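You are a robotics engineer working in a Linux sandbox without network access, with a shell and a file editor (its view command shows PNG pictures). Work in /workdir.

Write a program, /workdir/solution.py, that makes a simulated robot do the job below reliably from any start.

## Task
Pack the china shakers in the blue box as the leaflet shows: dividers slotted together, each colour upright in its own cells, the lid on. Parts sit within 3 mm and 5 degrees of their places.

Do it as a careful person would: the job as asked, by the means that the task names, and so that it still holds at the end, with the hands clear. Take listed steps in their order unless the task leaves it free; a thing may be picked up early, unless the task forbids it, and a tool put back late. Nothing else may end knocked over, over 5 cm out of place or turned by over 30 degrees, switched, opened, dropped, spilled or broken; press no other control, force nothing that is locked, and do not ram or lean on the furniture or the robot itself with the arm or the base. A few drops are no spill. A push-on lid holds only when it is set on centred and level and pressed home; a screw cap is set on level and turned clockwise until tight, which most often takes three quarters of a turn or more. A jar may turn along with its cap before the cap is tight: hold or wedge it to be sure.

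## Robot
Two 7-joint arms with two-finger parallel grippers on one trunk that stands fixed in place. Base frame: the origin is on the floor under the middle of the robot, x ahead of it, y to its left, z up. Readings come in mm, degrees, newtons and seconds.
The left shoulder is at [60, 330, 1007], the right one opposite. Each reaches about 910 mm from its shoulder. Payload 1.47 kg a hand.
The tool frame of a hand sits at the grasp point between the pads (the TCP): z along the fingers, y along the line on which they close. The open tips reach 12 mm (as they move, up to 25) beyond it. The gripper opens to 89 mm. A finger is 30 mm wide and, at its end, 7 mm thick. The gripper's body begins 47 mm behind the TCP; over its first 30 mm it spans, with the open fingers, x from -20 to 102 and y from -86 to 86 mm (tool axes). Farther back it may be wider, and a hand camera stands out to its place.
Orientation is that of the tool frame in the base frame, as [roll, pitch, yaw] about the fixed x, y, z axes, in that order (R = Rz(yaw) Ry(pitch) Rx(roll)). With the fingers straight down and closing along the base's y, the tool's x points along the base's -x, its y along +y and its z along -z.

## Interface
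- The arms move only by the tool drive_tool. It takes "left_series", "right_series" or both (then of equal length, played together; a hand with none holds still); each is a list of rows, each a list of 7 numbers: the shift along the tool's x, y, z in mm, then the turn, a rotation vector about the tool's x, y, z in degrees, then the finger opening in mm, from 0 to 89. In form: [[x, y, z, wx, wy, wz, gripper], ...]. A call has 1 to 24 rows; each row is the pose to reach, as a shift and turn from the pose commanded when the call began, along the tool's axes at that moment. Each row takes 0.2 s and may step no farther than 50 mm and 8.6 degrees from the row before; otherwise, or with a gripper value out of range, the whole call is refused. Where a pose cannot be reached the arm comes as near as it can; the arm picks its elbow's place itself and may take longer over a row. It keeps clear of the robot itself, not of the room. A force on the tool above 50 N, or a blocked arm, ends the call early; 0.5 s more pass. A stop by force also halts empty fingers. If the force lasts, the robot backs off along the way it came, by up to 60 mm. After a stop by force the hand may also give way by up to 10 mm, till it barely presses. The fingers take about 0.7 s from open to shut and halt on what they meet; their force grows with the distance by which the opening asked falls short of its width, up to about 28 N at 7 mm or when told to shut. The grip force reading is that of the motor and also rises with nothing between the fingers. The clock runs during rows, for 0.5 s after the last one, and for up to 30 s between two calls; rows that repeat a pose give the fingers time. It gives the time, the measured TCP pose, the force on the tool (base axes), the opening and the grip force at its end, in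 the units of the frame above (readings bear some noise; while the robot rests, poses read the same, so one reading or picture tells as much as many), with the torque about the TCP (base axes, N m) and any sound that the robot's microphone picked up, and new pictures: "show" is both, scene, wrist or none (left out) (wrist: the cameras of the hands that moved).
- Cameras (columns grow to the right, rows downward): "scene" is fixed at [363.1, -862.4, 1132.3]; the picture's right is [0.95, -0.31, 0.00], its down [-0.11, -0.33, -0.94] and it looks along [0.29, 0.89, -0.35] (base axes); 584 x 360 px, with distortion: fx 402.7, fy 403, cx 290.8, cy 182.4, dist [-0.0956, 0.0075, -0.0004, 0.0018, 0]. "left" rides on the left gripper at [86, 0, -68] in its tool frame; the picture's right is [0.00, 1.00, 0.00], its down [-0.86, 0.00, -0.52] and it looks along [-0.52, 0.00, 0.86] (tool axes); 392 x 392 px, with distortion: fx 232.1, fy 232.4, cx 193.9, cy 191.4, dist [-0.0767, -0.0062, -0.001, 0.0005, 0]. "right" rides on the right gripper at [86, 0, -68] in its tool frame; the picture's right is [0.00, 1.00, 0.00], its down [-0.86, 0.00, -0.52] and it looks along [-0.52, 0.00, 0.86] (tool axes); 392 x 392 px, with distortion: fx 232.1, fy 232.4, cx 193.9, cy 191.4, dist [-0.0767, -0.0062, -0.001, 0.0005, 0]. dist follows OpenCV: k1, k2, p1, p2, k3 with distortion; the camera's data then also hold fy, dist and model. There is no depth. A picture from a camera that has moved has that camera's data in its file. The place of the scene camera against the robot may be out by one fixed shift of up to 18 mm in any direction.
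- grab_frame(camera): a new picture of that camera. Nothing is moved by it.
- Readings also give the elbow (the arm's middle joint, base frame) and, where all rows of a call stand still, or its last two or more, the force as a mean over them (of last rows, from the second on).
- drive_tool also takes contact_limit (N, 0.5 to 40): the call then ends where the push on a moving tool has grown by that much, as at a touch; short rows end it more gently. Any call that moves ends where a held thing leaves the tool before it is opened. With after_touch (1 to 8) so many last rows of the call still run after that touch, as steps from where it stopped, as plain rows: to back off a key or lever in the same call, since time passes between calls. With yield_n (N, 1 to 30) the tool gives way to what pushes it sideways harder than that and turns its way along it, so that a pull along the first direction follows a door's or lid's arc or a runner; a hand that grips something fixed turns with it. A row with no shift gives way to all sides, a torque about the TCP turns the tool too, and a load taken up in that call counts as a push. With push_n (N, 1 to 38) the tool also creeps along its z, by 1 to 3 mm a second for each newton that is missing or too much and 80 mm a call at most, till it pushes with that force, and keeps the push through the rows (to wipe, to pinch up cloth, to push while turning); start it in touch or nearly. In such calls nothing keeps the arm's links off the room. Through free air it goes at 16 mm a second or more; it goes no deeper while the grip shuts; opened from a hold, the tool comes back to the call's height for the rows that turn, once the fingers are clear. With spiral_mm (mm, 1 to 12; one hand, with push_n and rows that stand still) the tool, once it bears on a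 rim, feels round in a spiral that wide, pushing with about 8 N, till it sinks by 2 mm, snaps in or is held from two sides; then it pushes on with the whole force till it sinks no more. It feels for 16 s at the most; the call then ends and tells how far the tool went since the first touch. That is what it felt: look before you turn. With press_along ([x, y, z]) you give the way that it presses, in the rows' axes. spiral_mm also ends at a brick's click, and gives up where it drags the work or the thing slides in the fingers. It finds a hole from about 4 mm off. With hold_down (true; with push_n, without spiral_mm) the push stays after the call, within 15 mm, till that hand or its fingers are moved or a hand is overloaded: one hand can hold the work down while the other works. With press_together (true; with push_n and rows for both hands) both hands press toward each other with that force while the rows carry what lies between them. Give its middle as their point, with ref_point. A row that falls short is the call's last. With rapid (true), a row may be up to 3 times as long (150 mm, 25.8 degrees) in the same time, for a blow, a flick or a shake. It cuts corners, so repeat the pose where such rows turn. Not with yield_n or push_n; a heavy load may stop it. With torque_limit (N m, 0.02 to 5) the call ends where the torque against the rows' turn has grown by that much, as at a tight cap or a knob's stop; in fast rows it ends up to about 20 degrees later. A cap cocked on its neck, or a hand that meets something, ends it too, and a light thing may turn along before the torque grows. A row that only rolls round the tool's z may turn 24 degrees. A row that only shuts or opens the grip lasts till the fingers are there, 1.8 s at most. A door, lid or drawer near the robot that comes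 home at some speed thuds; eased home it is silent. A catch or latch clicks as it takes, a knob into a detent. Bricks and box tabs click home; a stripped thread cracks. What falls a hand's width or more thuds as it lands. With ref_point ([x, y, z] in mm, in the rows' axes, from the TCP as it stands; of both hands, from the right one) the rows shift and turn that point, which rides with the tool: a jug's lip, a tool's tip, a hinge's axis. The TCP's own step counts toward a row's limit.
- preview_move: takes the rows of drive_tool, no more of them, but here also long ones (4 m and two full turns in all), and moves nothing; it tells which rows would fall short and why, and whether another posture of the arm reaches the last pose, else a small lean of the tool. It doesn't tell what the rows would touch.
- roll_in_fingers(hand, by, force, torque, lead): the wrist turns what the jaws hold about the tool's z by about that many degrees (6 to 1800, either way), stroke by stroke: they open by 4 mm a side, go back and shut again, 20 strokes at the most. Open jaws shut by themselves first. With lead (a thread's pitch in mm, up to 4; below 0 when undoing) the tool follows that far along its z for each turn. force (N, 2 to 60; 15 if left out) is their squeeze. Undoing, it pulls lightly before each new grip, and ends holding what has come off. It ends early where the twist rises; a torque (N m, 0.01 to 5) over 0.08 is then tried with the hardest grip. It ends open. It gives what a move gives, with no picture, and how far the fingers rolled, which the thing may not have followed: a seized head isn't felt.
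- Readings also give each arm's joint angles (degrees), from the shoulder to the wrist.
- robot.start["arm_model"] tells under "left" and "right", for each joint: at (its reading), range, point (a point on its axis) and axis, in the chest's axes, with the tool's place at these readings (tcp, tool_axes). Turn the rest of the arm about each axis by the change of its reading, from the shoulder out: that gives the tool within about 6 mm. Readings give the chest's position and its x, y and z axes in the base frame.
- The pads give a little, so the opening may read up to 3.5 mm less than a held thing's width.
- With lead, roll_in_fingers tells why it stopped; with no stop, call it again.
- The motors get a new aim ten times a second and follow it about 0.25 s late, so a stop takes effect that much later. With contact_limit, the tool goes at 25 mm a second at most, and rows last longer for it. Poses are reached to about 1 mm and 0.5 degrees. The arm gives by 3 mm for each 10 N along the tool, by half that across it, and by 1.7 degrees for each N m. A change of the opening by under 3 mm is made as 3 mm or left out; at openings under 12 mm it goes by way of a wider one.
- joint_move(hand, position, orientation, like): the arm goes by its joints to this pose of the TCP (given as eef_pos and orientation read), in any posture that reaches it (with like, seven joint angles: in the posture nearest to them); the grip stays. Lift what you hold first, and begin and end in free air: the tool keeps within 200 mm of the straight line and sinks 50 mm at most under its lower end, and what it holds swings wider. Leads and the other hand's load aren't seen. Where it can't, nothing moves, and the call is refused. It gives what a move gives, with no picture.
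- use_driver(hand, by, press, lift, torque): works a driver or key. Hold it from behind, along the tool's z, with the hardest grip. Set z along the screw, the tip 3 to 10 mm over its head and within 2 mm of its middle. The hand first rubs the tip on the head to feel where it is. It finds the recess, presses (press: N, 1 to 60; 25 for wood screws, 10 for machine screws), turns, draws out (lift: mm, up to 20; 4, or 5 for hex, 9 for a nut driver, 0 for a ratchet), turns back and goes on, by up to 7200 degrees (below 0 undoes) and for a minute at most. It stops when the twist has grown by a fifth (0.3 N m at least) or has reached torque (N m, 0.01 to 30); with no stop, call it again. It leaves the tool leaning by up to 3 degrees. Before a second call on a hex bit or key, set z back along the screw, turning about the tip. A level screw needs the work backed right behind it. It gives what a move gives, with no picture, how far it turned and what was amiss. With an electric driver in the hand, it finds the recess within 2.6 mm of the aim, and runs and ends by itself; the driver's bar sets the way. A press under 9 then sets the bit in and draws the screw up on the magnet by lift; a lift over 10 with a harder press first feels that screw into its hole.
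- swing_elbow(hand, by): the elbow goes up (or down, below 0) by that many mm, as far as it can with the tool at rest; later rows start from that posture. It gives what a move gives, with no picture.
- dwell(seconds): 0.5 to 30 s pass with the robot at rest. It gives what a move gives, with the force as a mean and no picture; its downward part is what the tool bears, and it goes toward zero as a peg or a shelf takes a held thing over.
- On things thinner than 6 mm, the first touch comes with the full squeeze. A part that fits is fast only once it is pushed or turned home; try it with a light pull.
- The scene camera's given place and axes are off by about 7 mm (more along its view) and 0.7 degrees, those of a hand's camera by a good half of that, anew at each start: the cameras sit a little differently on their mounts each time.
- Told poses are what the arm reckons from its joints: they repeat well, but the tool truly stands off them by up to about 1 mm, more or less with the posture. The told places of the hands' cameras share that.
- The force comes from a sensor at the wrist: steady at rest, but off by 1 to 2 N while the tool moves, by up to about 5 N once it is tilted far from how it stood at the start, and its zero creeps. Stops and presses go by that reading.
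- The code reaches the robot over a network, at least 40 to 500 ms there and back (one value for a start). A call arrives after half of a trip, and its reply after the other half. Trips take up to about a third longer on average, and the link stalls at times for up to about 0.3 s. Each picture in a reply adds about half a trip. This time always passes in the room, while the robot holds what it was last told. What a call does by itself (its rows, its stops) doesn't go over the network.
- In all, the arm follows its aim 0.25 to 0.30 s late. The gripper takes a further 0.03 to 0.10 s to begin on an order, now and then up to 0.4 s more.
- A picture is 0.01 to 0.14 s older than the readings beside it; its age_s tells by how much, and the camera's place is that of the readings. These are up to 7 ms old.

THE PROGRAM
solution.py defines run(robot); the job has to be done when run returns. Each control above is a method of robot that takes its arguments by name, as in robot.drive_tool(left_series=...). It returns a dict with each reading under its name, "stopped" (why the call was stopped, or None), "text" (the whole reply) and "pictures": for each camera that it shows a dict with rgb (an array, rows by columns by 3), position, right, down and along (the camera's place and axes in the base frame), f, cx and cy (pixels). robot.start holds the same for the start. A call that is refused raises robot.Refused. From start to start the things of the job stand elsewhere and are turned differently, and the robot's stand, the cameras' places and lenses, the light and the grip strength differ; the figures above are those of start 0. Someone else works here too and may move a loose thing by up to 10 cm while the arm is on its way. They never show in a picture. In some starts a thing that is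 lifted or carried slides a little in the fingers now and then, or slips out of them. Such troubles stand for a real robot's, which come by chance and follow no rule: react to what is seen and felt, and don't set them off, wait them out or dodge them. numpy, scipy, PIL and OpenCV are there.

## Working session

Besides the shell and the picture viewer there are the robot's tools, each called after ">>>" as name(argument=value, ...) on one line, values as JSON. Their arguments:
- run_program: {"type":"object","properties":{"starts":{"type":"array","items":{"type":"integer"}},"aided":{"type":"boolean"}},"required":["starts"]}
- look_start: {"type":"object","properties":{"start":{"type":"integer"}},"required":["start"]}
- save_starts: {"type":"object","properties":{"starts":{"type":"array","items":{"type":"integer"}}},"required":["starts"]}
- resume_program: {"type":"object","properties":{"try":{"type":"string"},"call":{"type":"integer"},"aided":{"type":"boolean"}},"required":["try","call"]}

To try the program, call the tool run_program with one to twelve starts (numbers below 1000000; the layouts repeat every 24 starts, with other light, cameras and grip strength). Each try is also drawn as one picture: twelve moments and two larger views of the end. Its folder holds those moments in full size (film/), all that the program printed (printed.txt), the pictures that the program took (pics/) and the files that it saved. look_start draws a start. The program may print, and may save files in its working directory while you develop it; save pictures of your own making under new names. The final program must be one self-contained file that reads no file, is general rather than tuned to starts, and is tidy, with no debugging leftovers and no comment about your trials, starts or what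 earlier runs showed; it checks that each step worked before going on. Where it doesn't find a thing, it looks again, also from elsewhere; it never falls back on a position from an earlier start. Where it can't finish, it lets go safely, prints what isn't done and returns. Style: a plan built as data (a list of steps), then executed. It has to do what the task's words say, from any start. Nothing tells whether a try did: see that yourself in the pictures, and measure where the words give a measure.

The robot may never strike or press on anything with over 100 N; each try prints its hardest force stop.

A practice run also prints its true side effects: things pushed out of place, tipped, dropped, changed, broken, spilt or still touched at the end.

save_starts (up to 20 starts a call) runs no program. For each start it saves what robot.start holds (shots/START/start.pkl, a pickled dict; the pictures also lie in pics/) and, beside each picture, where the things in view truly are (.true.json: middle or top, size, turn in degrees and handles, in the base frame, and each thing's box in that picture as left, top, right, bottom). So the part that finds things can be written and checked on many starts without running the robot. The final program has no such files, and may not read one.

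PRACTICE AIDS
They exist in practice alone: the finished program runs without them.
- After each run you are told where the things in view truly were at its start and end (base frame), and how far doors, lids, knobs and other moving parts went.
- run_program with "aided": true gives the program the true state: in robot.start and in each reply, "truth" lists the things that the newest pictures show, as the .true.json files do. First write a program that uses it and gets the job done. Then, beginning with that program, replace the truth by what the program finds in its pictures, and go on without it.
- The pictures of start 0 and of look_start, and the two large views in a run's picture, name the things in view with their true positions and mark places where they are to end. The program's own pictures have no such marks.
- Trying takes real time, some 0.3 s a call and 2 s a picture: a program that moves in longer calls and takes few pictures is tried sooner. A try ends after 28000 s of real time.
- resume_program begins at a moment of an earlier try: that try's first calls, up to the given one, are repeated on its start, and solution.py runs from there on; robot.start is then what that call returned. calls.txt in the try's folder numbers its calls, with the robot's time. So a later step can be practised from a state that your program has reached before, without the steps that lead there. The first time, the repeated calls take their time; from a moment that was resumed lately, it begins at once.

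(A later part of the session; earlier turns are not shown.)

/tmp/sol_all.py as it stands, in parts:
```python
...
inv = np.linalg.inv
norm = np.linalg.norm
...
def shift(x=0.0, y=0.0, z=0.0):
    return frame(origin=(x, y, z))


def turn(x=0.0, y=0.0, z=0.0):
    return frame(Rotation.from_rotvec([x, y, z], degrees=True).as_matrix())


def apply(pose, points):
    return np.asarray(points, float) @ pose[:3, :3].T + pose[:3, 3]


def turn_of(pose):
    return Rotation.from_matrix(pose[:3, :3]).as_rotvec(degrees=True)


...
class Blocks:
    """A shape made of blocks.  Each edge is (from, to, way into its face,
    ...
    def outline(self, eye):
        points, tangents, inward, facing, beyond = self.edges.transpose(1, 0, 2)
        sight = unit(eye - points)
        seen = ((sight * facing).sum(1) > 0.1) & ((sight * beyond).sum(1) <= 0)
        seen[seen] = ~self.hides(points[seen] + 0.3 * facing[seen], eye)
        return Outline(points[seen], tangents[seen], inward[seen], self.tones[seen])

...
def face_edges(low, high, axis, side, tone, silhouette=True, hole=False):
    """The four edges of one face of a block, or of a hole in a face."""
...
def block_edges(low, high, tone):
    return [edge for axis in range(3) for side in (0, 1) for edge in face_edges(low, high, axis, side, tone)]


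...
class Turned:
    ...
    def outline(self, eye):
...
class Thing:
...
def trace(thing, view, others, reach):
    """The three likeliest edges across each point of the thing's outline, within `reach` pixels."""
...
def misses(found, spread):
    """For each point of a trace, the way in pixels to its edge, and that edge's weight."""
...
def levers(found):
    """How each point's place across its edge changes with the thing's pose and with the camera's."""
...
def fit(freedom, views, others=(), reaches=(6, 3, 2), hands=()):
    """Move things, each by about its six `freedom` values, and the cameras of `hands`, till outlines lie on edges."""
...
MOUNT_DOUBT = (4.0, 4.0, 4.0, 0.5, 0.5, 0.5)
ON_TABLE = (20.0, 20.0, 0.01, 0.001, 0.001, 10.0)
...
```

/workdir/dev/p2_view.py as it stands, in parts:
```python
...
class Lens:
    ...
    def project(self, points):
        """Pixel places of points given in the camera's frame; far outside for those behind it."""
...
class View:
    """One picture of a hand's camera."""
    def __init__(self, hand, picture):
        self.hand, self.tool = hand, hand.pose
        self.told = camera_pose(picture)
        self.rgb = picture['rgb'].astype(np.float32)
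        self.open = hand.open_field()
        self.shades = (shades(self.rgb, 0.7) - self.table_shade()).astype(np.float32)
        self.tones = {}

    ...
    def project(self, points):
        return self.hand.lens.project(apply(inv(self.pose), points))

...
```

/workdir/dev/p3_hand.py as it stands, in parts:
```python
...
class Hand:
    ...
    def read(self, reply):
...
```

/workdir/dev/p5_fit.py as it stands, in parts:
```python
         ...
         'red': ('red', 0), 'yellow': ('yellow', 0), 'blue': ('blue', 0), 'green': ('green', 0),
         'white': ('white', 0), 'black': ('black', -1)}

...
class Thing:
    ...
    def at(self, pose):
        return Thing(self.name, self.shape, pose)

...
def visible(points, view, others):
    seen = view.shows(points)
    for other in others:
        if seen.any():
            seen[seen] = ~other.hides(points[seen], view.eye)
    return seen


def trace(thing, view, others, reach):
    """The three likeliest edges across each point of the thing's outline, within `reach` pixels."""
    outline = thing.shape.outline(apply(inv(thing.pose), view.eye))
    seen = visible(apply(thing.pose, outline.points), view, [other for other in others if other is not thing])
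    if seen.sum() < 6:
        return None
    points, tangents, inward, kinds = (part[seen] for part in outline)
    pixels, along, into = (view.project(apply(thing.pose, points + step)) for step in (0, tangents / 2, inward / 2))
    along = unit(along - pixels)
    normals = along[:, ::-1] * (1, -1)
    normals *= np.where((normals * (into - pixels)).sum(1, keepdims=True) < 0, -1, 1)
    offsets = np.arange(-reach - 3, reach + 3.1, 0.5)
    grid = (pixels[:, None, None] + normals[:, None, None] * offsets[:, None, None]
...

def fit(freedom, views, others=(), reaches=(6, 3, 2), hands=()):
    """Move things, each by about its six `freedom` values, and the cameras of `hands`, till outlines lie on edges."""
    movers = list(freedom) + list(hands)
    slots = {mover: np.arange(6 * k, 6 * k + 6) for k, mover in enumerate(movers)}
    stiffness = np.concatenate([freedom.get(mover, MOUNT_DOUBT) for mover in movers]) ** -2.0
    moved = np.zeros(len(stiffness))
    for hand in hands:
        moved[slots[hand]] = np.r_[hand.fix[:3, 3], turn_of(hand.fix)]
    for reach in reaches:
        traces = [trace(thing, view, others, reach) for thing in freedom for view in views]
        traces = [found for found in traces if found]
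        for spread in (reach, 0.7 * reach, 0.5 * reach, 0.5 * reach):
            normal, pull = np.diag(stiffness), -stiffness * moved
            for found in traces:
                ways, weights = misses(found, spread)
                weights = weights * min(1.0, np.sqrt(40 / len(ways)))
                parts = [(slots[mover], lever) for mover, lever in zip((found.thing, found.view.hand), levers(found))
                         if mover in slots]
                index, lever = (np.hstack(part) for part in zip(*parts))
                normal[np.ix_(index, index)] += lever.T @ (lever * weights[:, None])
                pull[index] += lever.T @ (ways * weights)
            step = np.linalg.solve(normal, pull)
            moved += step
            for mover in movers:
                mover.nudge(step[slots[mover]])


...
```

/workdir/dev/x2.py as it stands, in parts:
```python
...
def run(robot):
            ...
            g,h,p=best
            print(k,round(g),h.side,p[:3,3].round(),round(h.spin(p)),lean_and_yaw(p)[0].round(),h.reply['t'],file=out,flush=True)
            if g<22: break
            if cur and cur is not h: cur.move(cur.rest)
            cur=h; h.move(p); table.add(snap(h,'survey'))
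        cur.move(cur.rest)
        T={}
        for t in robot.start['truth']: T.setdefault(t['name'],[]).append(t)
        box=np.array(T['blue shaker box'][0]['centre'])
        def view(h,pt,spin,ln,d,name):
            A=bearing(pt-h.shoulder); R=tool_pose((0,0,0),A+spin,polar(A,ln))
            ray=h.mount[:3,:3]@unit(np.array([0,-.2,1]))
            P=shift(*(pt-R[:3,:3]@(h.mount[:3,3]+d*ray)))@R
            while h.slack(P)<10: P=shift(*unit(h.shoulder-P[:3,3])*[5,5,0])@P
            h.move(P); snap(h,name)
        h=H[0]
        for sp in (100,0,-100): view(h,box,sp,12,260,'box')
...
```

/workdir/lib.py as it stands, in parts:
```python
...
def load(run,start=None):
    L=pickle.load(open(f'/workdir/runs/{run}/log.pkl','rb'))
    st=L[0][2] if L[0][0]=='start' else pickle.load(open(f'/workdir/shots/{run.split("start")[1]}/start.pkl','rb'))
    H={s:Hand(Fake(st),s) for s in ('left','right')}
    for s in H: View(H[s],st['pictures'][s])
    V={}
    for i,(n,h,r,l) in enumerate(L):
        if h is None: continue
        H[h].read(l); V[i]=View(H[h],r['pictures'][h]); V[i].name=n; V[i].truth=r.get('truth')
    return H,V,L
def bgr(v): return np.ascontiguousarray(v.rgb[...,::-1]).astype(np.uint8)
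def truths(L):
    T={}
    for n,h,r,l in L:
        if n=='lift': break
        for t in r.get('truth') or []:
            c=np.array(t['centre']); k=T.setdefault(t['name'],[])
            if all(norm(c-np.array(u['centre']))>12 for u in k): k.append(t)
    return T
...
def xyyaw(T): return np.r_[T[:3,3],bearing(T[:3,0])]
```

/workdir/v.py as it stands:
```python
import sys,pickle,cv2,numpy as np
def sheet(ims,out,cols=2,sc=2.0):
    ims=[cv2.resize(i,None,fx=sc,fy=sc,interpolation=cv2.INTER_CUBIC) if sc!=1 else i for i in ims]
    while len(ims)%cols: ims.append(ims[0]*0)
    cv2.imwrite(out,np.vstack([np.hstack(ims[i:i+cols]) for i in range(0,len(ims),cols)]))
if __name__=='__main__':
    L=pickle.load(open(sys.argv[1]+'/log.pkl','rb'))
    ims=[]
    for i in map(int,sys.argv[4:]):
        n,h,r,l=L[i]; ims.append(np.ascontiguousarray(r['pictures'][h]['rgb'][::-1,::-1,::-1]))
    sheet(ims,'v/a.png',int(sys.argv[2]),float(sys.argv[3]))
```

View /workdir/v/a.png

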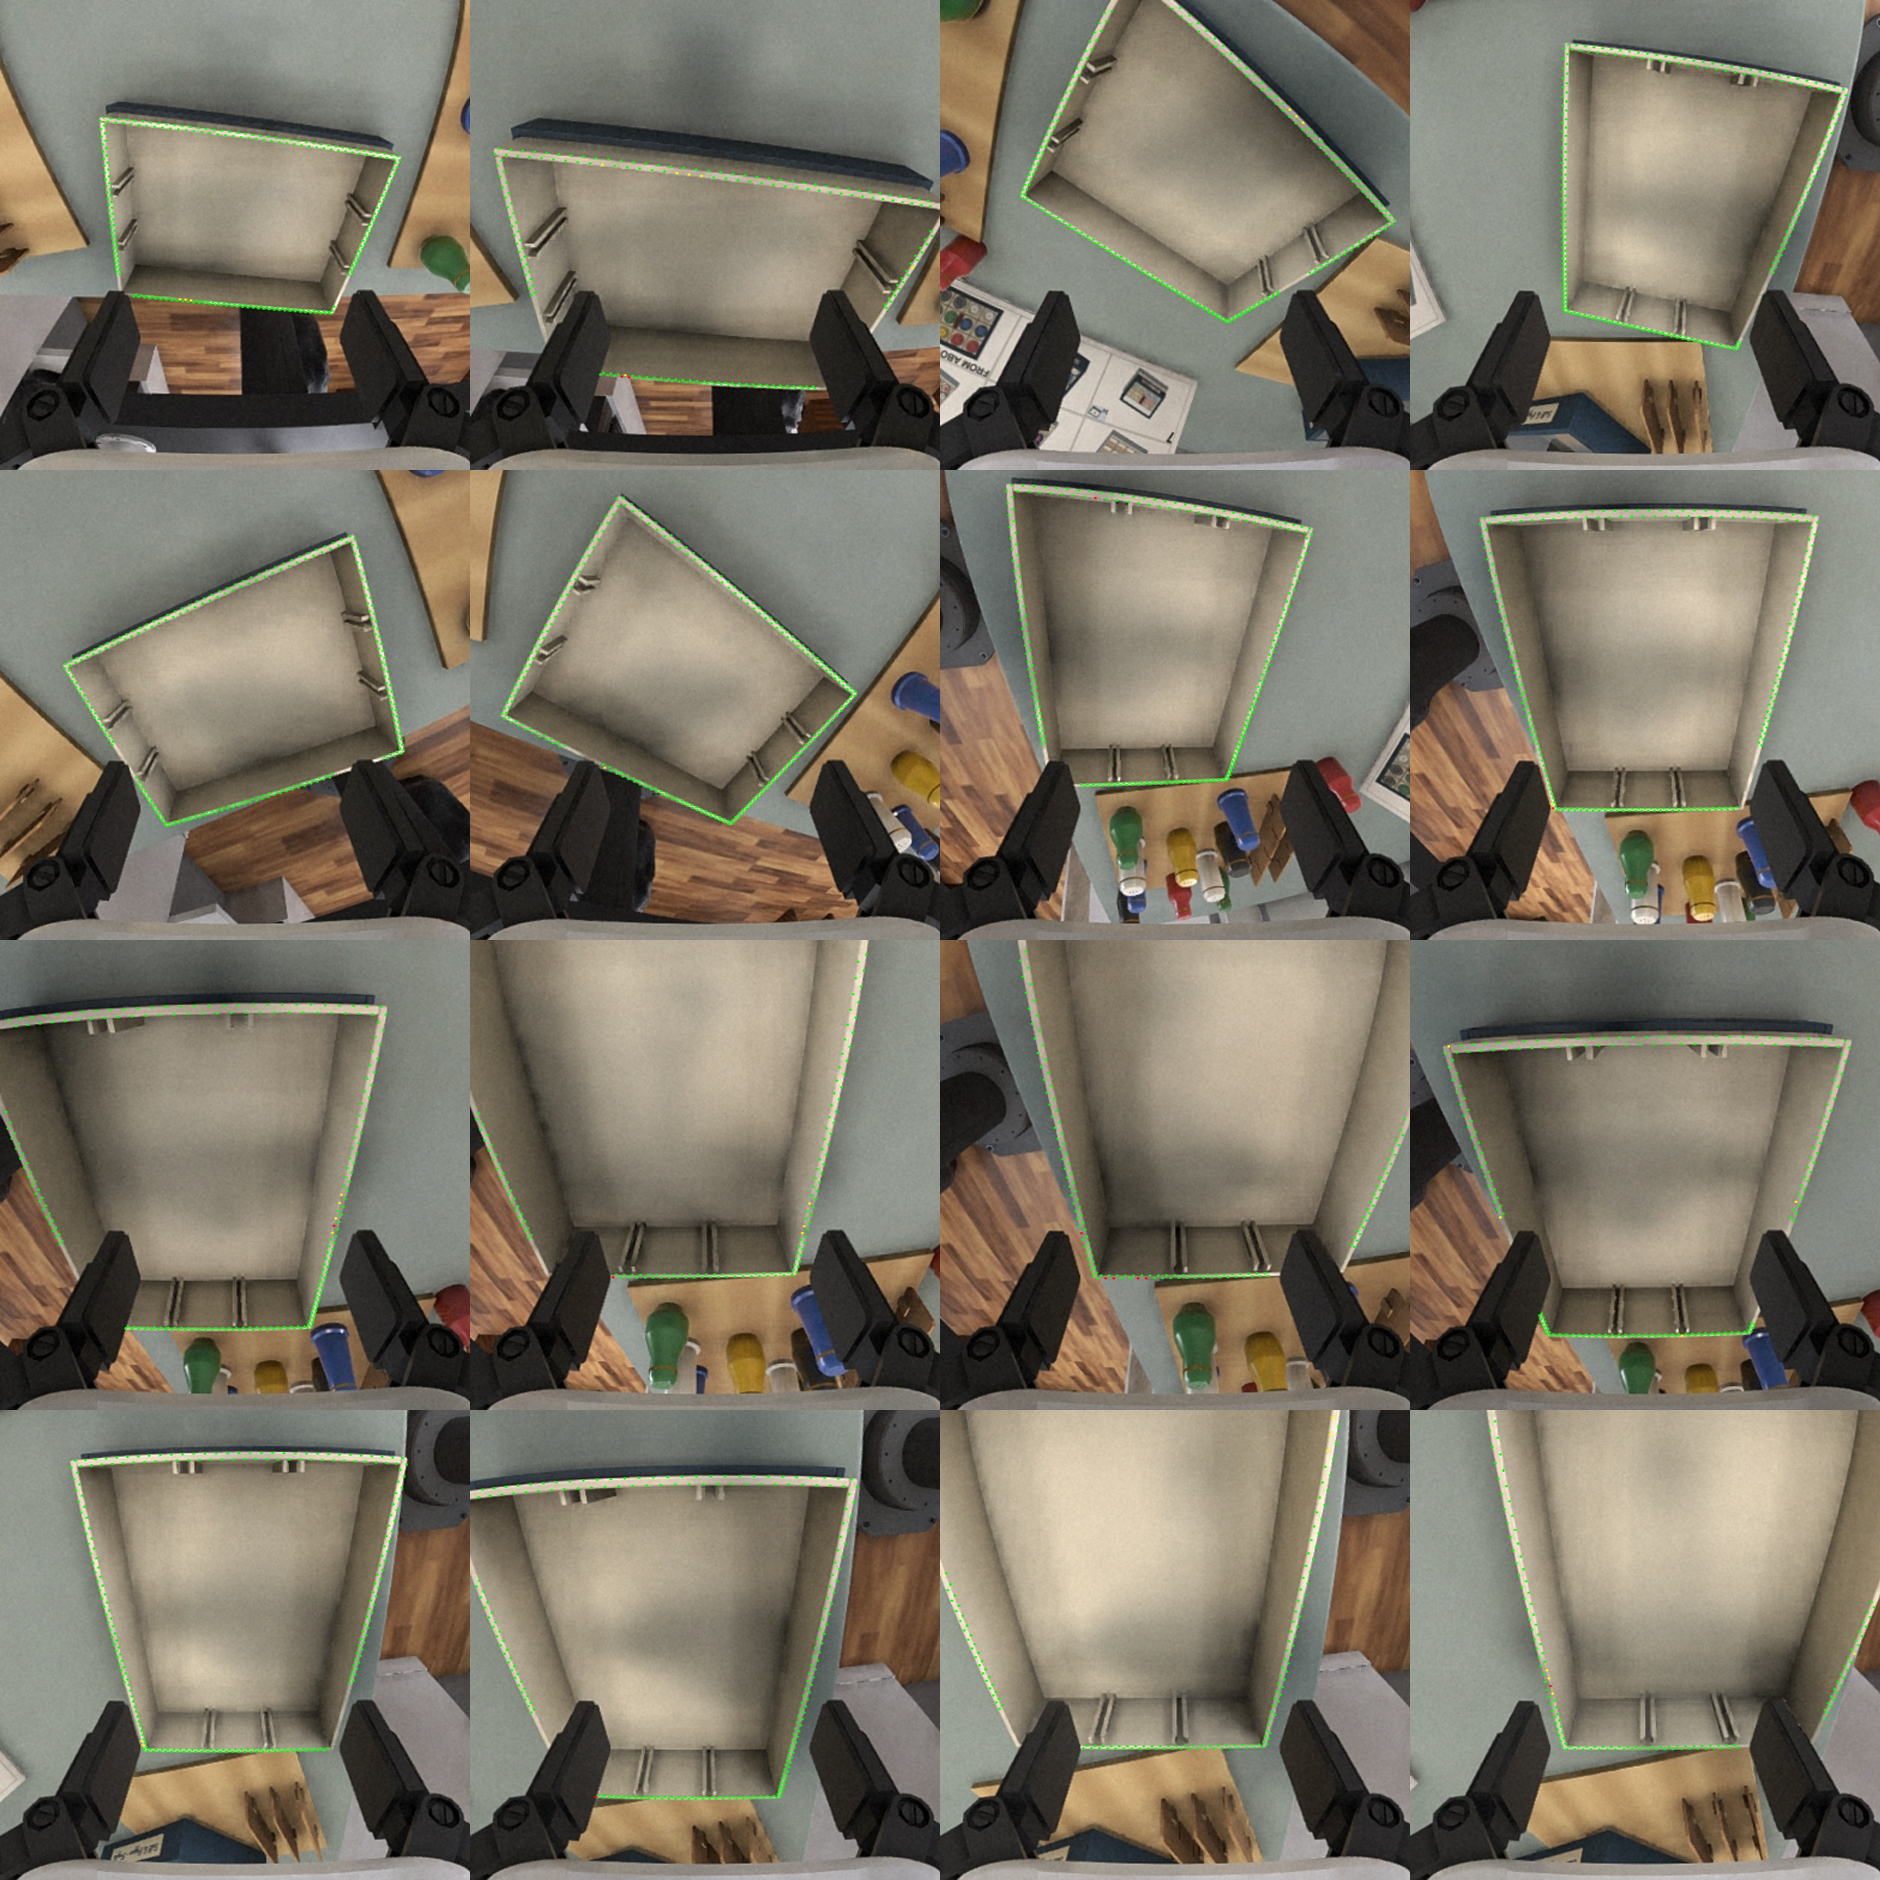

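```bash
cd /workdir && cat >> lib.py <<'E'
from scipy.spatial import cKDTree
def measure(make,params,jobs,free=None,rounds=(3,2,2,2),sig=3.0):
    """jobs: list of (freedom dict, views, hands, others, things using make)"""
    free=free or list(params)
    for reach in rounds:
        sh=make(**params); dsh=[make(**{**params,k:params[k]+0.01}) for k in free]
        N=np.eye(len(free))/sig**2; b=np.zeros(len(free)); res=[]
        for freedom,views,hands,others,using in jobs:
            for t in using: t.shape=sh
            fit(freedom,views,others,(reach,),hands)
            movers=list(freedom)+list(hands); n=6*len(movers); P=len(free)
            A=np.zeros((n+P,n+P)); A[:n,:n]=np.diag(np.concatenate([freedom.get(m,MOUNT_DOUBT) for m in movers])**-2.); g=np.zeros(n+P)
            for t in using:
                for v in views:
                    f=trace(t,v,others,reach)
                    if not f: continue
                    w_,wt=misses(f,reach*.5); wt=wt*min(1,np.sqrt(40/len(wt))); lo,lc=levers(f); J=np.zeros((len(wt),n+P))
                    i=movers.index(t); J[:,6*i:6*i+6]=lo
                    if v.hand in movers: i=movers.index(v.hand); J[:,6*i:6*i+6]=lc
                    eye=apply(inv(t.pose),v.eye)
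                    for k,s2 in enumerate(dsh):
                        pts=s2.edges[:,0] if isinstance(s2,Blocks) else s2.outline(eye).points
                        d,ix=cKDTree(pts).query(f.points); J[:,n+k]=np.where(d<.1,((pts[ix]-f.points)*lo[:,:3]).sum(1)/0.01,0)
                    A+=J.T@(J*wt[:,None]); g+=J.T@(w_*wt); res.append(w_[wt>.05])
            K=A[n:,:n]@inv(A[:n,:n]); N+=A[n:,n:]-K@A[:n,n:]; b+=g[n:]-K@g[:n]
        d=np.linalg.solve(N,b)
        for k,x in zip(free,d): params[k]=float(params[k]+x)
    print({k:round(v,2) for k,v in params.items()},'sd',np.sqrt(np.diag(inv(N))),'rms',np.concatenate(res).std())
    return params
def fixes(H): return ' '.join(f'{h.side[0]}{np.r_[h.fix[:3,3],turn_of(h.fix)]}' for h in H.values())
E
cat > t.py <<'E'
from lib import *
def boxshape(a=102,b=78,ai=99.5,bi=75.5,H=46,A=105,B=81,hb=22):
    walls=[((-a,-b,0),(-ai,b,H)),((ai,-b,0),(a,b,H)),((-a,-b,0),(a,-bi,H)),((-a,bi,0),(a,b,H)),((-A,-B,0),(A,B,hb))]
    e=face_edges((-a,-b,0),(a,b,H),2,1,'rim',False)+face_edges((-ai,-bi,0),(ai,bi,H),2,1,'rim',False,True)
    e+=block_edges((-A,-B,0),(A,B,hb),'navy')
    return Blocks(walls,e,5.13)
jobs=[];HH=[]
for run in ['006_start13']+[f'010_start{s}' for s in (24,25,26,27,28,29,30,31)]:
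    H,V,L=load(run); t=truths(L)['blue shaker box'][0]
    box=Thing('box',boxshape(),shift(*t['centre'][:2],740)@turn(z=t['yaw']))
    vs=[v for v in V.values() if v.name in('box','end','survey') and norm(v.eye-box.middle)<420]
    hs=list({v.hand for v in vs})
    fit({box:ON_TABLE},vs,reaches=(10,6,3),hands=hs); jobs.append(({box:ON_TABLE},vs,hs,(),[box])); HH.append((H,box,t))
p=dict(a=102,b=78,ai=99.5,bi=75.5,H=46,A=105,B=81,hb=22)
measure(boxshape,p,jobs,rounds=(4,3,2,2))
for H,box,t in HH: print(fixes(H),xyyaw(box.pose)-[*t['centre'][:2],740,t['yaw']])
from meas import rect
H,box,t=HH[0]; V=jobs[0][1]
def rv(v,T,o,ex,ey,xr,yr,sc,grid=10):
    xs=np.arange(xr[0],xr[1],1/sc);ys=np.arange(yr[1],yr[0],-1/sc);X,Y=np.meshgrid(xs,ys)
    uv=v.project(apply(T,np.array(o)+X[...,None]*np.array(ex)+Y[...,None]*np.array(ey))).astype(np.float32)
    im=cv2.remap(bgr(v),uv,None,cv2.INTER_CUBIC); o=im.copy()
    for x in range(int(np.ceil(xr[0]/grid))*grid,int(xr[1]),grid): u=int(round((x-xr[0])*sc)); o[:,u]=(0,255,255); cv2.putText(im,str(x),(u,10),0,.33,(0,255,255))
    for y in range(int(np.floor(yr[1]/grid))*grid,int(yr[0]),-grid): u=int(round((yr[1]-y)*sc)); o[u]=(0,255,255); cv2.putText(im,str(y),(0,u),0,.33,(0,255,255))
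    return cv2.addWeighted(im,.8,o,.2,0)
import inspect; open('lib.py','a').write(inspect.getsource(rv))
ims=[]
for i in (9,15,1,11):
    v=V[i]; e=apply(inv(box.pose),v.eye); print(e)
    if i==1: ims.append(rv(v,box.pose,(0,np.sign(e[1])*81,0),(1,0,0),(0,0,1),(20,120),(-10,60),7))
    elif i==11: ims.append(rv(v,box.pose,(0,0,40),(0,1,0),(np.sign(e[0]),0,0),(-50,50),(50,120),7))
    else: ims.append(rv(v,box.pose,(-np.sign(e[0])*p['ai'],0,0),(0,1,0),(0,0,1),(-50,50),(-10,60),7))
sheet(ims,'v/a.png',2,1)
E
python3 t.py
```

```text
{'a': 101.04, 'b': 77.08, 'ai': 97.81, 'bi': 73.9, 'H': 45.85, 'A': 104.65, 'B': 80.59, 'hb': 24.39} sd [0.05 0.04 0.05 0.04 0.14 0.09 0.08 0.96] rms 0.402926287098912
l[-2.44 -2.99 -3.26 -0.09 -0.17  0.16] r[0. 0. 0. 0. 0. 0.] [-0.21 -0.55 -0.    0.41]
l[-1.76  3.05  2.35 -0.13  0.29 -0.27] r[-0.67  3.43  1.18  0.69  0.4   0.19] [ 0.96  0.37 -0.    0.18]
l[ 3.23  2.01  0.45 -0.42  0.19 -0.22] r[-7.32  8.76 -0.24  0.49  0.34  0.51] [-2.21 -0.62  0.   -0.25]
l[ 1.11  3.41  1.94 -0.22 -0.16 -0.18] r[0. 0. 0. 0. 0. 0.] [-1.08  0.23 -0.    0.47]
l[ 1.41 -5.07  2.05 -0.54  0.   -0.33] r[-1.36  1.77 -2.89 -0.22  0.27 -0.2 ] [-0.41  0.55 -0.   -0.33]
l[-3.59 -1.83  1.24 -0.43  0.78 -0.11] r[ 2.32  0.93 -5.64 -0.37  0.06 -0.33] [-0.39  1.55  0.01 -0.01]
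l[ 1.07  3.06 -6.99  0.17  0.19 -0.11] r[ 1.46 -3.11  0.35 -0.2   0.15 -0.37] [ 0.99  0.38  0.   -0.51]
l[ 3.01  5.17  3.77  0.14  0.38 -0.01] r[ 2.71  2.92  8.3   0.63  0.23 -0.09] [ 1.54  0.3  -0.   -0.06]
l[-0.45  1.99 -0.35  0.36  0.02 -0.13] r[-1.02  0.24 -6.89 -0.08  0.39  0.13] [ 0.35 -1.31 -0.01 -0.33]
[-40.12  22.49 154.14]
[ 40.76  26.44 153.35]
[-19.49 113.98 153.75]
[-110.85   -1.65  153.64]
```

View /workdir/v/a.png

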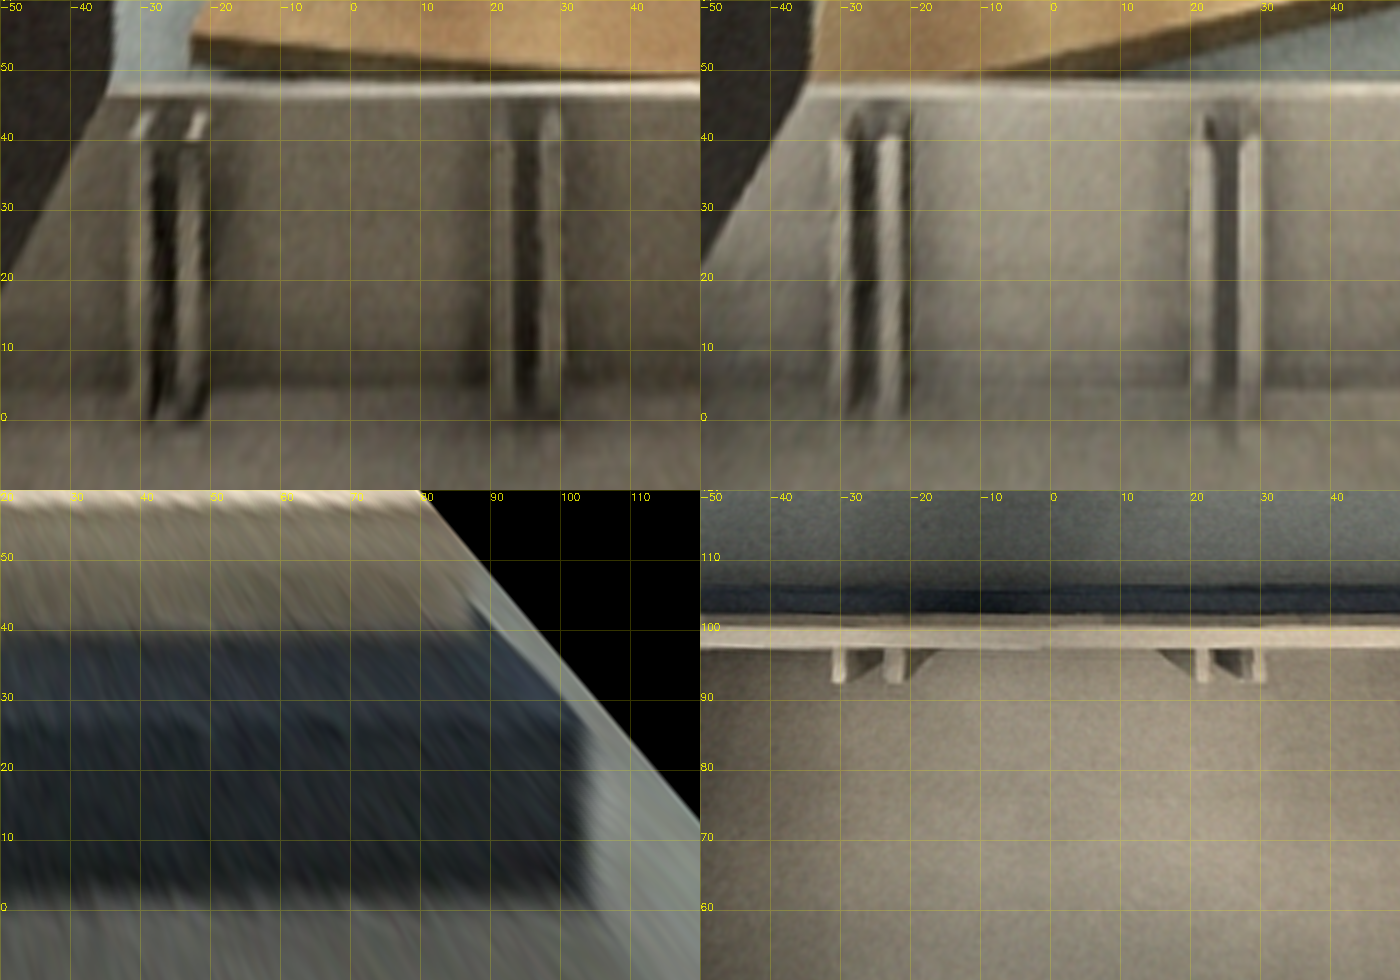

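```bash
cd /workdir && cat >> lib.py <<'E'
def rv(v,T,o,ex,ey,xr,yr,sc,grid=10,gam=1):
    xs=np.arange(xr[0],xr[1],1/sc);ys=np.arange(yr[1],yr[0],-1/sc);X,Y=np.meshgrid(xs,ys)
    uv=v.project(apply(T,np.array(o)+X[...,None]*np.array(ex)+Y[...,None]*np.array(ey))).astype(np.float32)
    im=cv2.remap((255*(bgr(v)/255)**gam).astype(np.uint8),uv,None,cv2.INTER_CUBIC); o=im.copy()
    for x in range(int(np.ceil(xr[0]/grid))*grid,int(xr[1]),grid): u=int(round((x-xr[0])*sc)); o[:,u]=(0,255,255); cv2.putText(im,str(x),(u,10),0,.33,(0,255,255))
    for y in range(int(np.floor(yr[1]/grid))*grid,int(yr[0]),-grid): u=int(round((yr[1]-y)*sc)); o[u]=(0,255,255); cv2.putText(im,str(y),(0,u),0,.33,(0,255,255))
    return cv2.addWeighted(im,.8,o,.2,0)
E
python3 - <<'E'
s=open('/workdir/lib.py').read()
i=s.index('def rv('); j=s.index('def rv(',i+5) if s.count('def rv(')>1 else None
if j: open('/workdir/lib.py','w').write(s[:i]+s[j:])
E
cat > t.py <<'E'
from lib import *
H,V,L=load('006_start13')
H['left'].fix=shift(-2.44,-2.99,-3.26)@turn(-.09,-.17,.16)
print([(i,L[i][3]['left_finger_gap']) for i in (14,20,22,24,26,28)])
ims=[rv(V[14],V[14].tool,(15,0,0),(0,1,0),(0,0,1),(20,80),(-25,35),10,5,.5),rv(V[14],V[14].tool,(0,0,12),(0,1,0),(-1,0,0),(20,80),(-30,30),10,5,.5),
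 rv(V[28],V[28].tool,(15,0,0),(0,1,0),(0,0,1),(-30,30),(-25,35),10,5,.5)]
sheet(ims,'v/a.png',3,1)
E
python3 t.py
```

```text
[(14, 88.7), (20, 59.8), (22, 40.1), (24, 24.8), (26, 11.9), (28, 0.0)]
```

View /workdir/v/a.png

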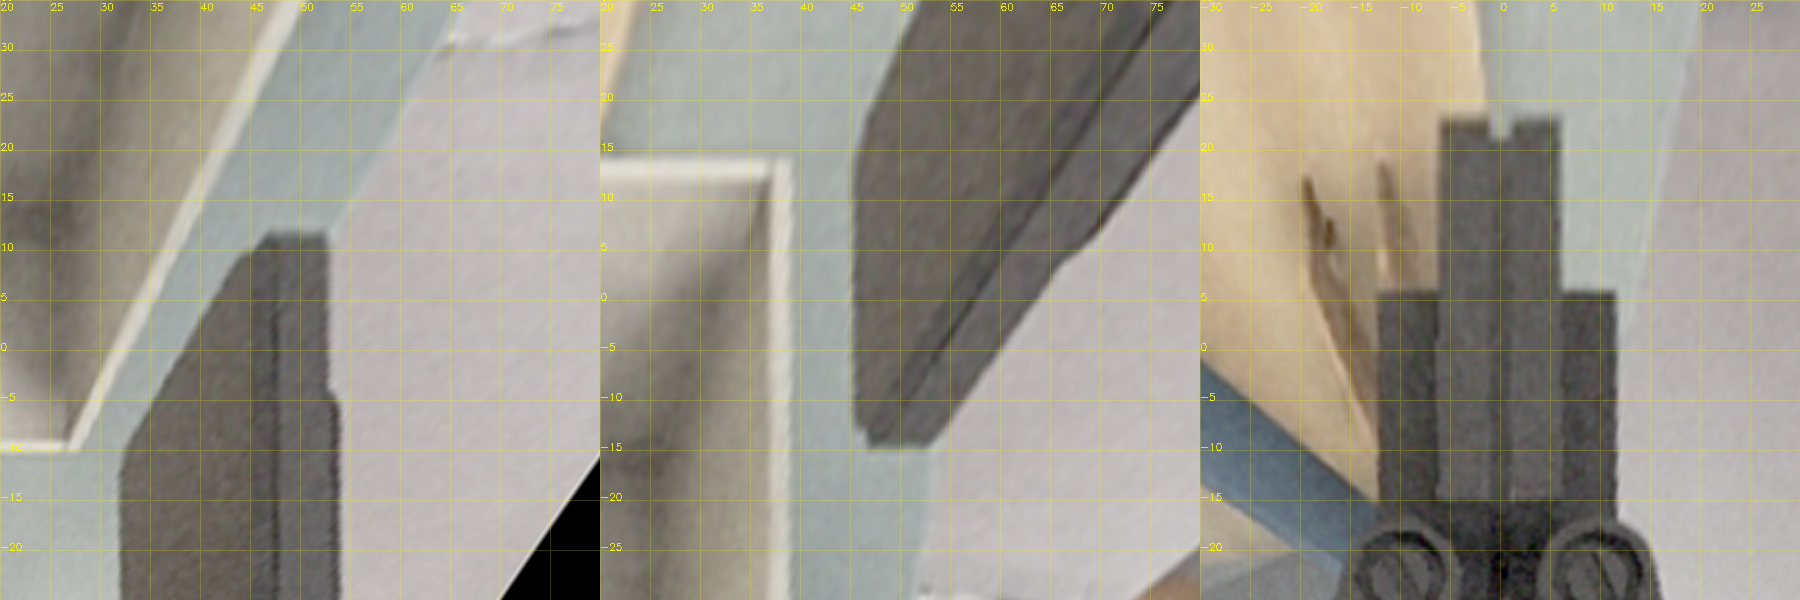

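```bash
cd /workdir && python3 - <<'E'
s=open('/workdir/dev/p5_fit.py').read()
s=s.replace("""    seen = visible(apply(thing.pose, outline.points), view, [other for other in others if other is not thing])
    if seen""","""    seen = np.ones(len(outline.points), bool)
    if others is not None:
        seen = visible(apply(thing.pose, outline.points), view, [other for other in others if other is not thing])
    if seen""")
s=s.replace("""        traces = [found for found in traces if found]
        for spread""","""        traces += [trace(Thing('fingers', finger_marks(view.gap), view.tool), view, None, reach)
                   for view in views if view.hand in hands and not 1 < view.gap < 88]
        traces = [found for found in traces if found]
        for spread""")
s=s.replace("""def fit(freedom""","""def finger_marks(gap):
    \"\"\"Edges of the wide open or shut fingers: they tell where the camera sits on its hand.\"\"\"
    return FM(gap)


def fit(freedom""").replace("""'black': ('black', -1)}""","""'black': ('black', -1), 'finger': ('black', -1)}""")
open('/workdir/dev/p5_fit.py','w').write(s)
s=open('/workdir/dev/p2_view.py').read()
s=s.replace("self.hand, self.tool = hand, hand.pose","self.hand, self.tool, self.gap = hand, hand.pose, hand.gap")
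open('/workdir/dev/p2_view.py','w').write(s)
s=open('/workdir/lib.py').read()
s=s.replace("    for s in H: View(H[s],st['pictures'][s])\n    V={}\n","    V={}\n    for k,s in enumerate(H): V[-1-k]=View(H[s],st['pictures'][s]); V[-1-k].name='start'\n")
open('/workdir/lib.py','w').write(s)
E
cat > t.py <<'E'
from lib import *
import lib
def boxshape(a=101.05,b=77.05,ai=97.85,bi=73.85,H=46,A=104.7,B=80.7,hb=26):
    walls=[((-a,-b,0),(-ai,b,H)),((ai,-b,0),(a,b,H)),((-a,-b,0),(a,-bi,H)),((-a,bi,0),(a,b,H)),((-A,-B,0),(A,B,hb))]
    e=face_edges((-a,-b,0),(a,b,H),2,1,'rim',False)+face_edges((-ai,-bi,0),(ai,bi,H),2,1,'rim',False,True)
    e+=block_edges((-A,-B,0),(A,B,hb),'navy')
    return Blocks(walls,e,5.13)
P=dict(y1=45,z2=11.8,y3=51.7,y4=45,z5=23.2,y6=6.2,z7=6,y8=12.3)
def marks(gap,P=P):
    X,Y,Z=np.eye(3); g=(gap-89)/2
    if gap>40: L=[((-10,P['y1']+g,11),(10,P['y1']+g,11),Y),((15,47+g,P['z2']),(15,51+g,P['z2']),-Z),((15,P['y3']+g,-3),(15,P['y3']+g,10),-Y),((-15,P['y4']+g,-25),(-15,P['y4']+g,5),Y)]
    else: L=[((15,2,P['z5']),(15,5.5,P['z5']),-Z),((15,P['y6'],8),(15,P['y6'],21),-Y),((15,7.5,P['z7']),(15,11.5,P['z7']),-Z),((15,P['y8'],-12),(15,P['y8'],4),-Y)]
    return Blocks([((0,0,99),(1,1,100))],[(np.array(a)*m,np.array(b)*m,i*m,X,0*X,'finger') for a,b,i in L for m in (np.array([1,1,1]),np.array([1,-1,1]))],1.0)
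jobs=[]
lib.FM=lambda gap: Blocks([((0,0,99),(1,1,100))],[])
for run in ['006_start13']+[f'010_start{s}' for s in range(24,36)]:
    H,V,L=load(run); t=truths(L)['blue shaker box'][0]
    box=Thing('box',boxshape(),shift(*t['centre'][:2],740)@turn(z=t['yaw']))
    vs=[v for v in V.values() if v.name in('box','end','survey','start')]
    near=[v for v in vs if norm(v.eye-box.middle)<420]
    fit({box:ON_TABLE},near,reaches=(12,8,5,3,2),hands=list(H.values())); jobs.append((H,vs,near,box,t))
def groups(H,vs):
    out=[]
    for h in H.values():
        d={k:[] for k in P}
        for v in vs:
            if v.hand is not h: continue
            th=Thing('f',marks(v.gap),v.tool); f=trace(th,v,None,3); w,wt=misses(f,2); lo=levers(f)[0]
            for k in P:
                s2=marks(v.gap,{**P,k:P[k]+.01}); dd,ix=cKDTree(s2.edges[:,0]).query(f.points); J=((s2.edges[ix,0]-f.points)*lo[:,:3]).sum(1)/.01
                m=(abs(J)>.1)&(wt>.2); d[k]+=list(w[m]/J[m])
        out.append([np.mean(x) if x else np.nan for x in d.values()])
    return out
for it in range(5):
    G=np.array([g for H,vs,*_ in jobs for g in groups(H,vs)]); d=np.nanmedian(G,0)
    if it==0: print(G[::2])
    for k,x in zip(P,d): P[k]+=x
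    print({k:round(float(v),2) for k,v in P.items()},np.nanstd(G,0))
    if it>=1:
        lib.FM=marks
        for H,vs,near,box,t in jobs: fit({box:ON_TABLE},[v for v in vs if v in near or v.name=='start'],reaches=(5,3,2) if it==1 else (2,),hands=list(H.values()))
for H,vs,near,box,t in jobs:
    e=[]
    for v in near:
        if v.name=='box': b=box.at(box.pose); fit({b:(20,20,1.5,.1,.1,10)},[v],reaches=(3,2)); e.append(xyyaw(b.pose)-xyyaw(box.pose))
    print(fixes(H),xyyaw(box.pose)-[*t['centre'][:2],740,t['yaw']],np.std(e,0))
E
python3 t.py
```

```text
[[-0.06 -0.39  0.23 -0.09   nan   nan   nan   nan]
 [ 0.02   nan -0.03  0.02 -0.36 -0.16 -0.65 -0.21]
 [ 0.48   nan  0.7  -0.   -0.53 -0.12 -0.02 -0.02]
 [ 0.07 -0.39  0.64  0.25 -0.82  0.08 -0.83  0.06]
 [-0.3  -0.33  0.99  0.09 -0.28  0.02 -0.25 -0.15]
 [ 0.02 -1.1  -0.05  0.08 -0.31 -0.01 -0.4   0.12]
 [-0.09 -1.36  0.41 -0.24 -0.74 -0.08 -1.03  0.22]
 [-0.74   nan  0.42  0.13  0.61 -0.04 -0.33  0.03]
 [-0.3    nan -0.51 -0.53  0.82 -0.19 -0.83 -0.26]
 [-0.23 -1.01   nan -0.08  0.58  0.8   0.55  0.34]
 [-0.12   nan -0.09 -0.16 -0.4  -0.03 -0.63 -0.03]
 [-0.05  1.31  0.22  0.44 -0.61  0.04 -0.52  0.06]
 [ 0.73  0.77 -1.05  0.52  0.13 -0.01  0.09  0.19]]
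{'y1': 44.9, 'z2': 11.44, 'y3': 51.7, 'y4': 45.06, 'z5': 22.99, 'y6': 6.19, 'z7': 5.65, 'y8': 12.31} [0.47 0.88 0.59 0.32 0.46 0.19 0.42 0.18]
{'y1': 44.89, 'z2': 10.91, 'y3': 51.7, 'y4': 45.08, 'z5': 22.93, 'y6': 6.19, 'z7': 5.46, 'y8': 12.33} [0.53 0.63 0.59 0.33 0.45 0.19 0.43 0.18]
{'y1': 44.91, 'z2': 10.69, 'y3': 51.74, 'y4': 45.1, 'z5': 23.03, 'y6': 6.15, 'z7': 5.52, 'y8': 12.16} [0.31 0.78 0.41 0.37 0.41 0.16 0.18 0.11]
{'y1': 44.92, 'z2': 10.41, 'y3': 51.81, 'y4': 45.12, 'z5': 23.06, 'y6': 6.14, 'z7': 5.54, 'y8': 12.07} [0.38 0.82 0.43 0.4  0.38 0.09 0.26 0.1 ]
{'y1': 44.93, 'z2': 10.24, 'y3': 51.93, 'y4': 45.15, 'z5': 23.09, 'y6': 6.13, 'z7': 5.56, 'y8': 12.0} [0.38 0.79 0.4  0.41 0.33 0.09 0.24 0.12]
l[-2.66 -3.02 -3.35 -0.11 -0.11  0.2 ] r[-0.12  0.63 -0.63  0.02 -0.45 -1.1 ] [-0.21 -0.55  0.    0.41] [0.11 0.14 0.11 0.02]
l[-1.88  2.53  2.9  -0.27  0.27 -0.23] r[-1.45  1.06  2.93  0.44  0.48  0.2 ] [ 0.83  0.92 -0.    0.22] [0.57 1.45 0.91 0.09]
l[ 2.38 -1.07  0.54 -0.96  0.33 -0.07] r[-3.14  5.45  0.93  0.13 -0.6   0.1 ] [-2.26 -0.35  0.   -0.35] [0.45 1.08 0.24 0.13]
l[ 0.11  1.96  2.07 -0.48  0.01 -0.08] r[-0.07  1.03 -1.12 -0.39  0.3  -0.03] [-1.16  0.32 -0.    0.44] [0.17 0.08 0.24 0.05]
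l[ 1.06 -5.61  1.94 -0.65  0.07 -0.33] r[-1.6   1.79 -2.66 -0.19  0.26 -0.13] [-0.41  0.65 -0.   -0.33] [0.18 0.12 0.16 0.1 ]
l[-4.31 -2.28  1.34 -0.5   0.92 -0.01] r[ 3.62  1.55 -5.12 -0.25 -0.14 -0.41] [-0.45  1.47  0.   -0.02] [0.44 0.47 0.35 0.07]
l[ 2.74  0.94 -6.5  -0.33  0.02 -0.3 ] r[ 1.75 -1.73  1.23 -0.08  0.08 -0.46] [ 0.01  0.37 -0.   -0.43] [0.52 0.52 0.29 0.12]
l[ 4.32  5.24  3.69  0.18  0.18 -0.03] r[ 3.06  2.42  8.22  0.55  0.22 -0.16] [ 1.73  0.16 -0.   -0.08] [0.57 0.53 0.28 0.05]
l[ 1.09 -0.84 -1.18 -0.1  -0.43 -0.14] r[-2.54 -0.13 -7.91 -0.1   0.49  0.14] [ 0.4  -0.14 -0.   -0.43] [0.93 1.04 0.24 0.07]
l[-1.14  0.35  4.88 -0.79  0.32 -0.04] r[ 2.06  2.32 -5.75 -0.29  0.35 -0.14] [ 0.67  0.7   0.   -0.15] [0.71 0.48 0.91 0.06]
l[-0.86 -0.26 -2.46 -0.14  0.24  0.48] r[-1.19 -2.52 -6.08 -0.28  0.13 -0.49] [0.54 2.21 0.   0.25] [1.34 1.36 1.26 0.28]
l[-2.09 -2.84 -8.47 -0.21  0.42  0.2 ] r[ 0.06 -4.26 -8.14 -0.31  0.2  -0.33] [-0.93 -2.2  -0.01  0.1 ] [0.49 0.61 0.38 0.08]
l[ 4.09 -1.56  2.21  0.15  0.1   0.17] r[-2.13 -2.81  5.   -0.54 -0.21 -0.08] [ 0.73  1.18 -0.01  0.39] [0.81 0.77 0.4  0.08]
```

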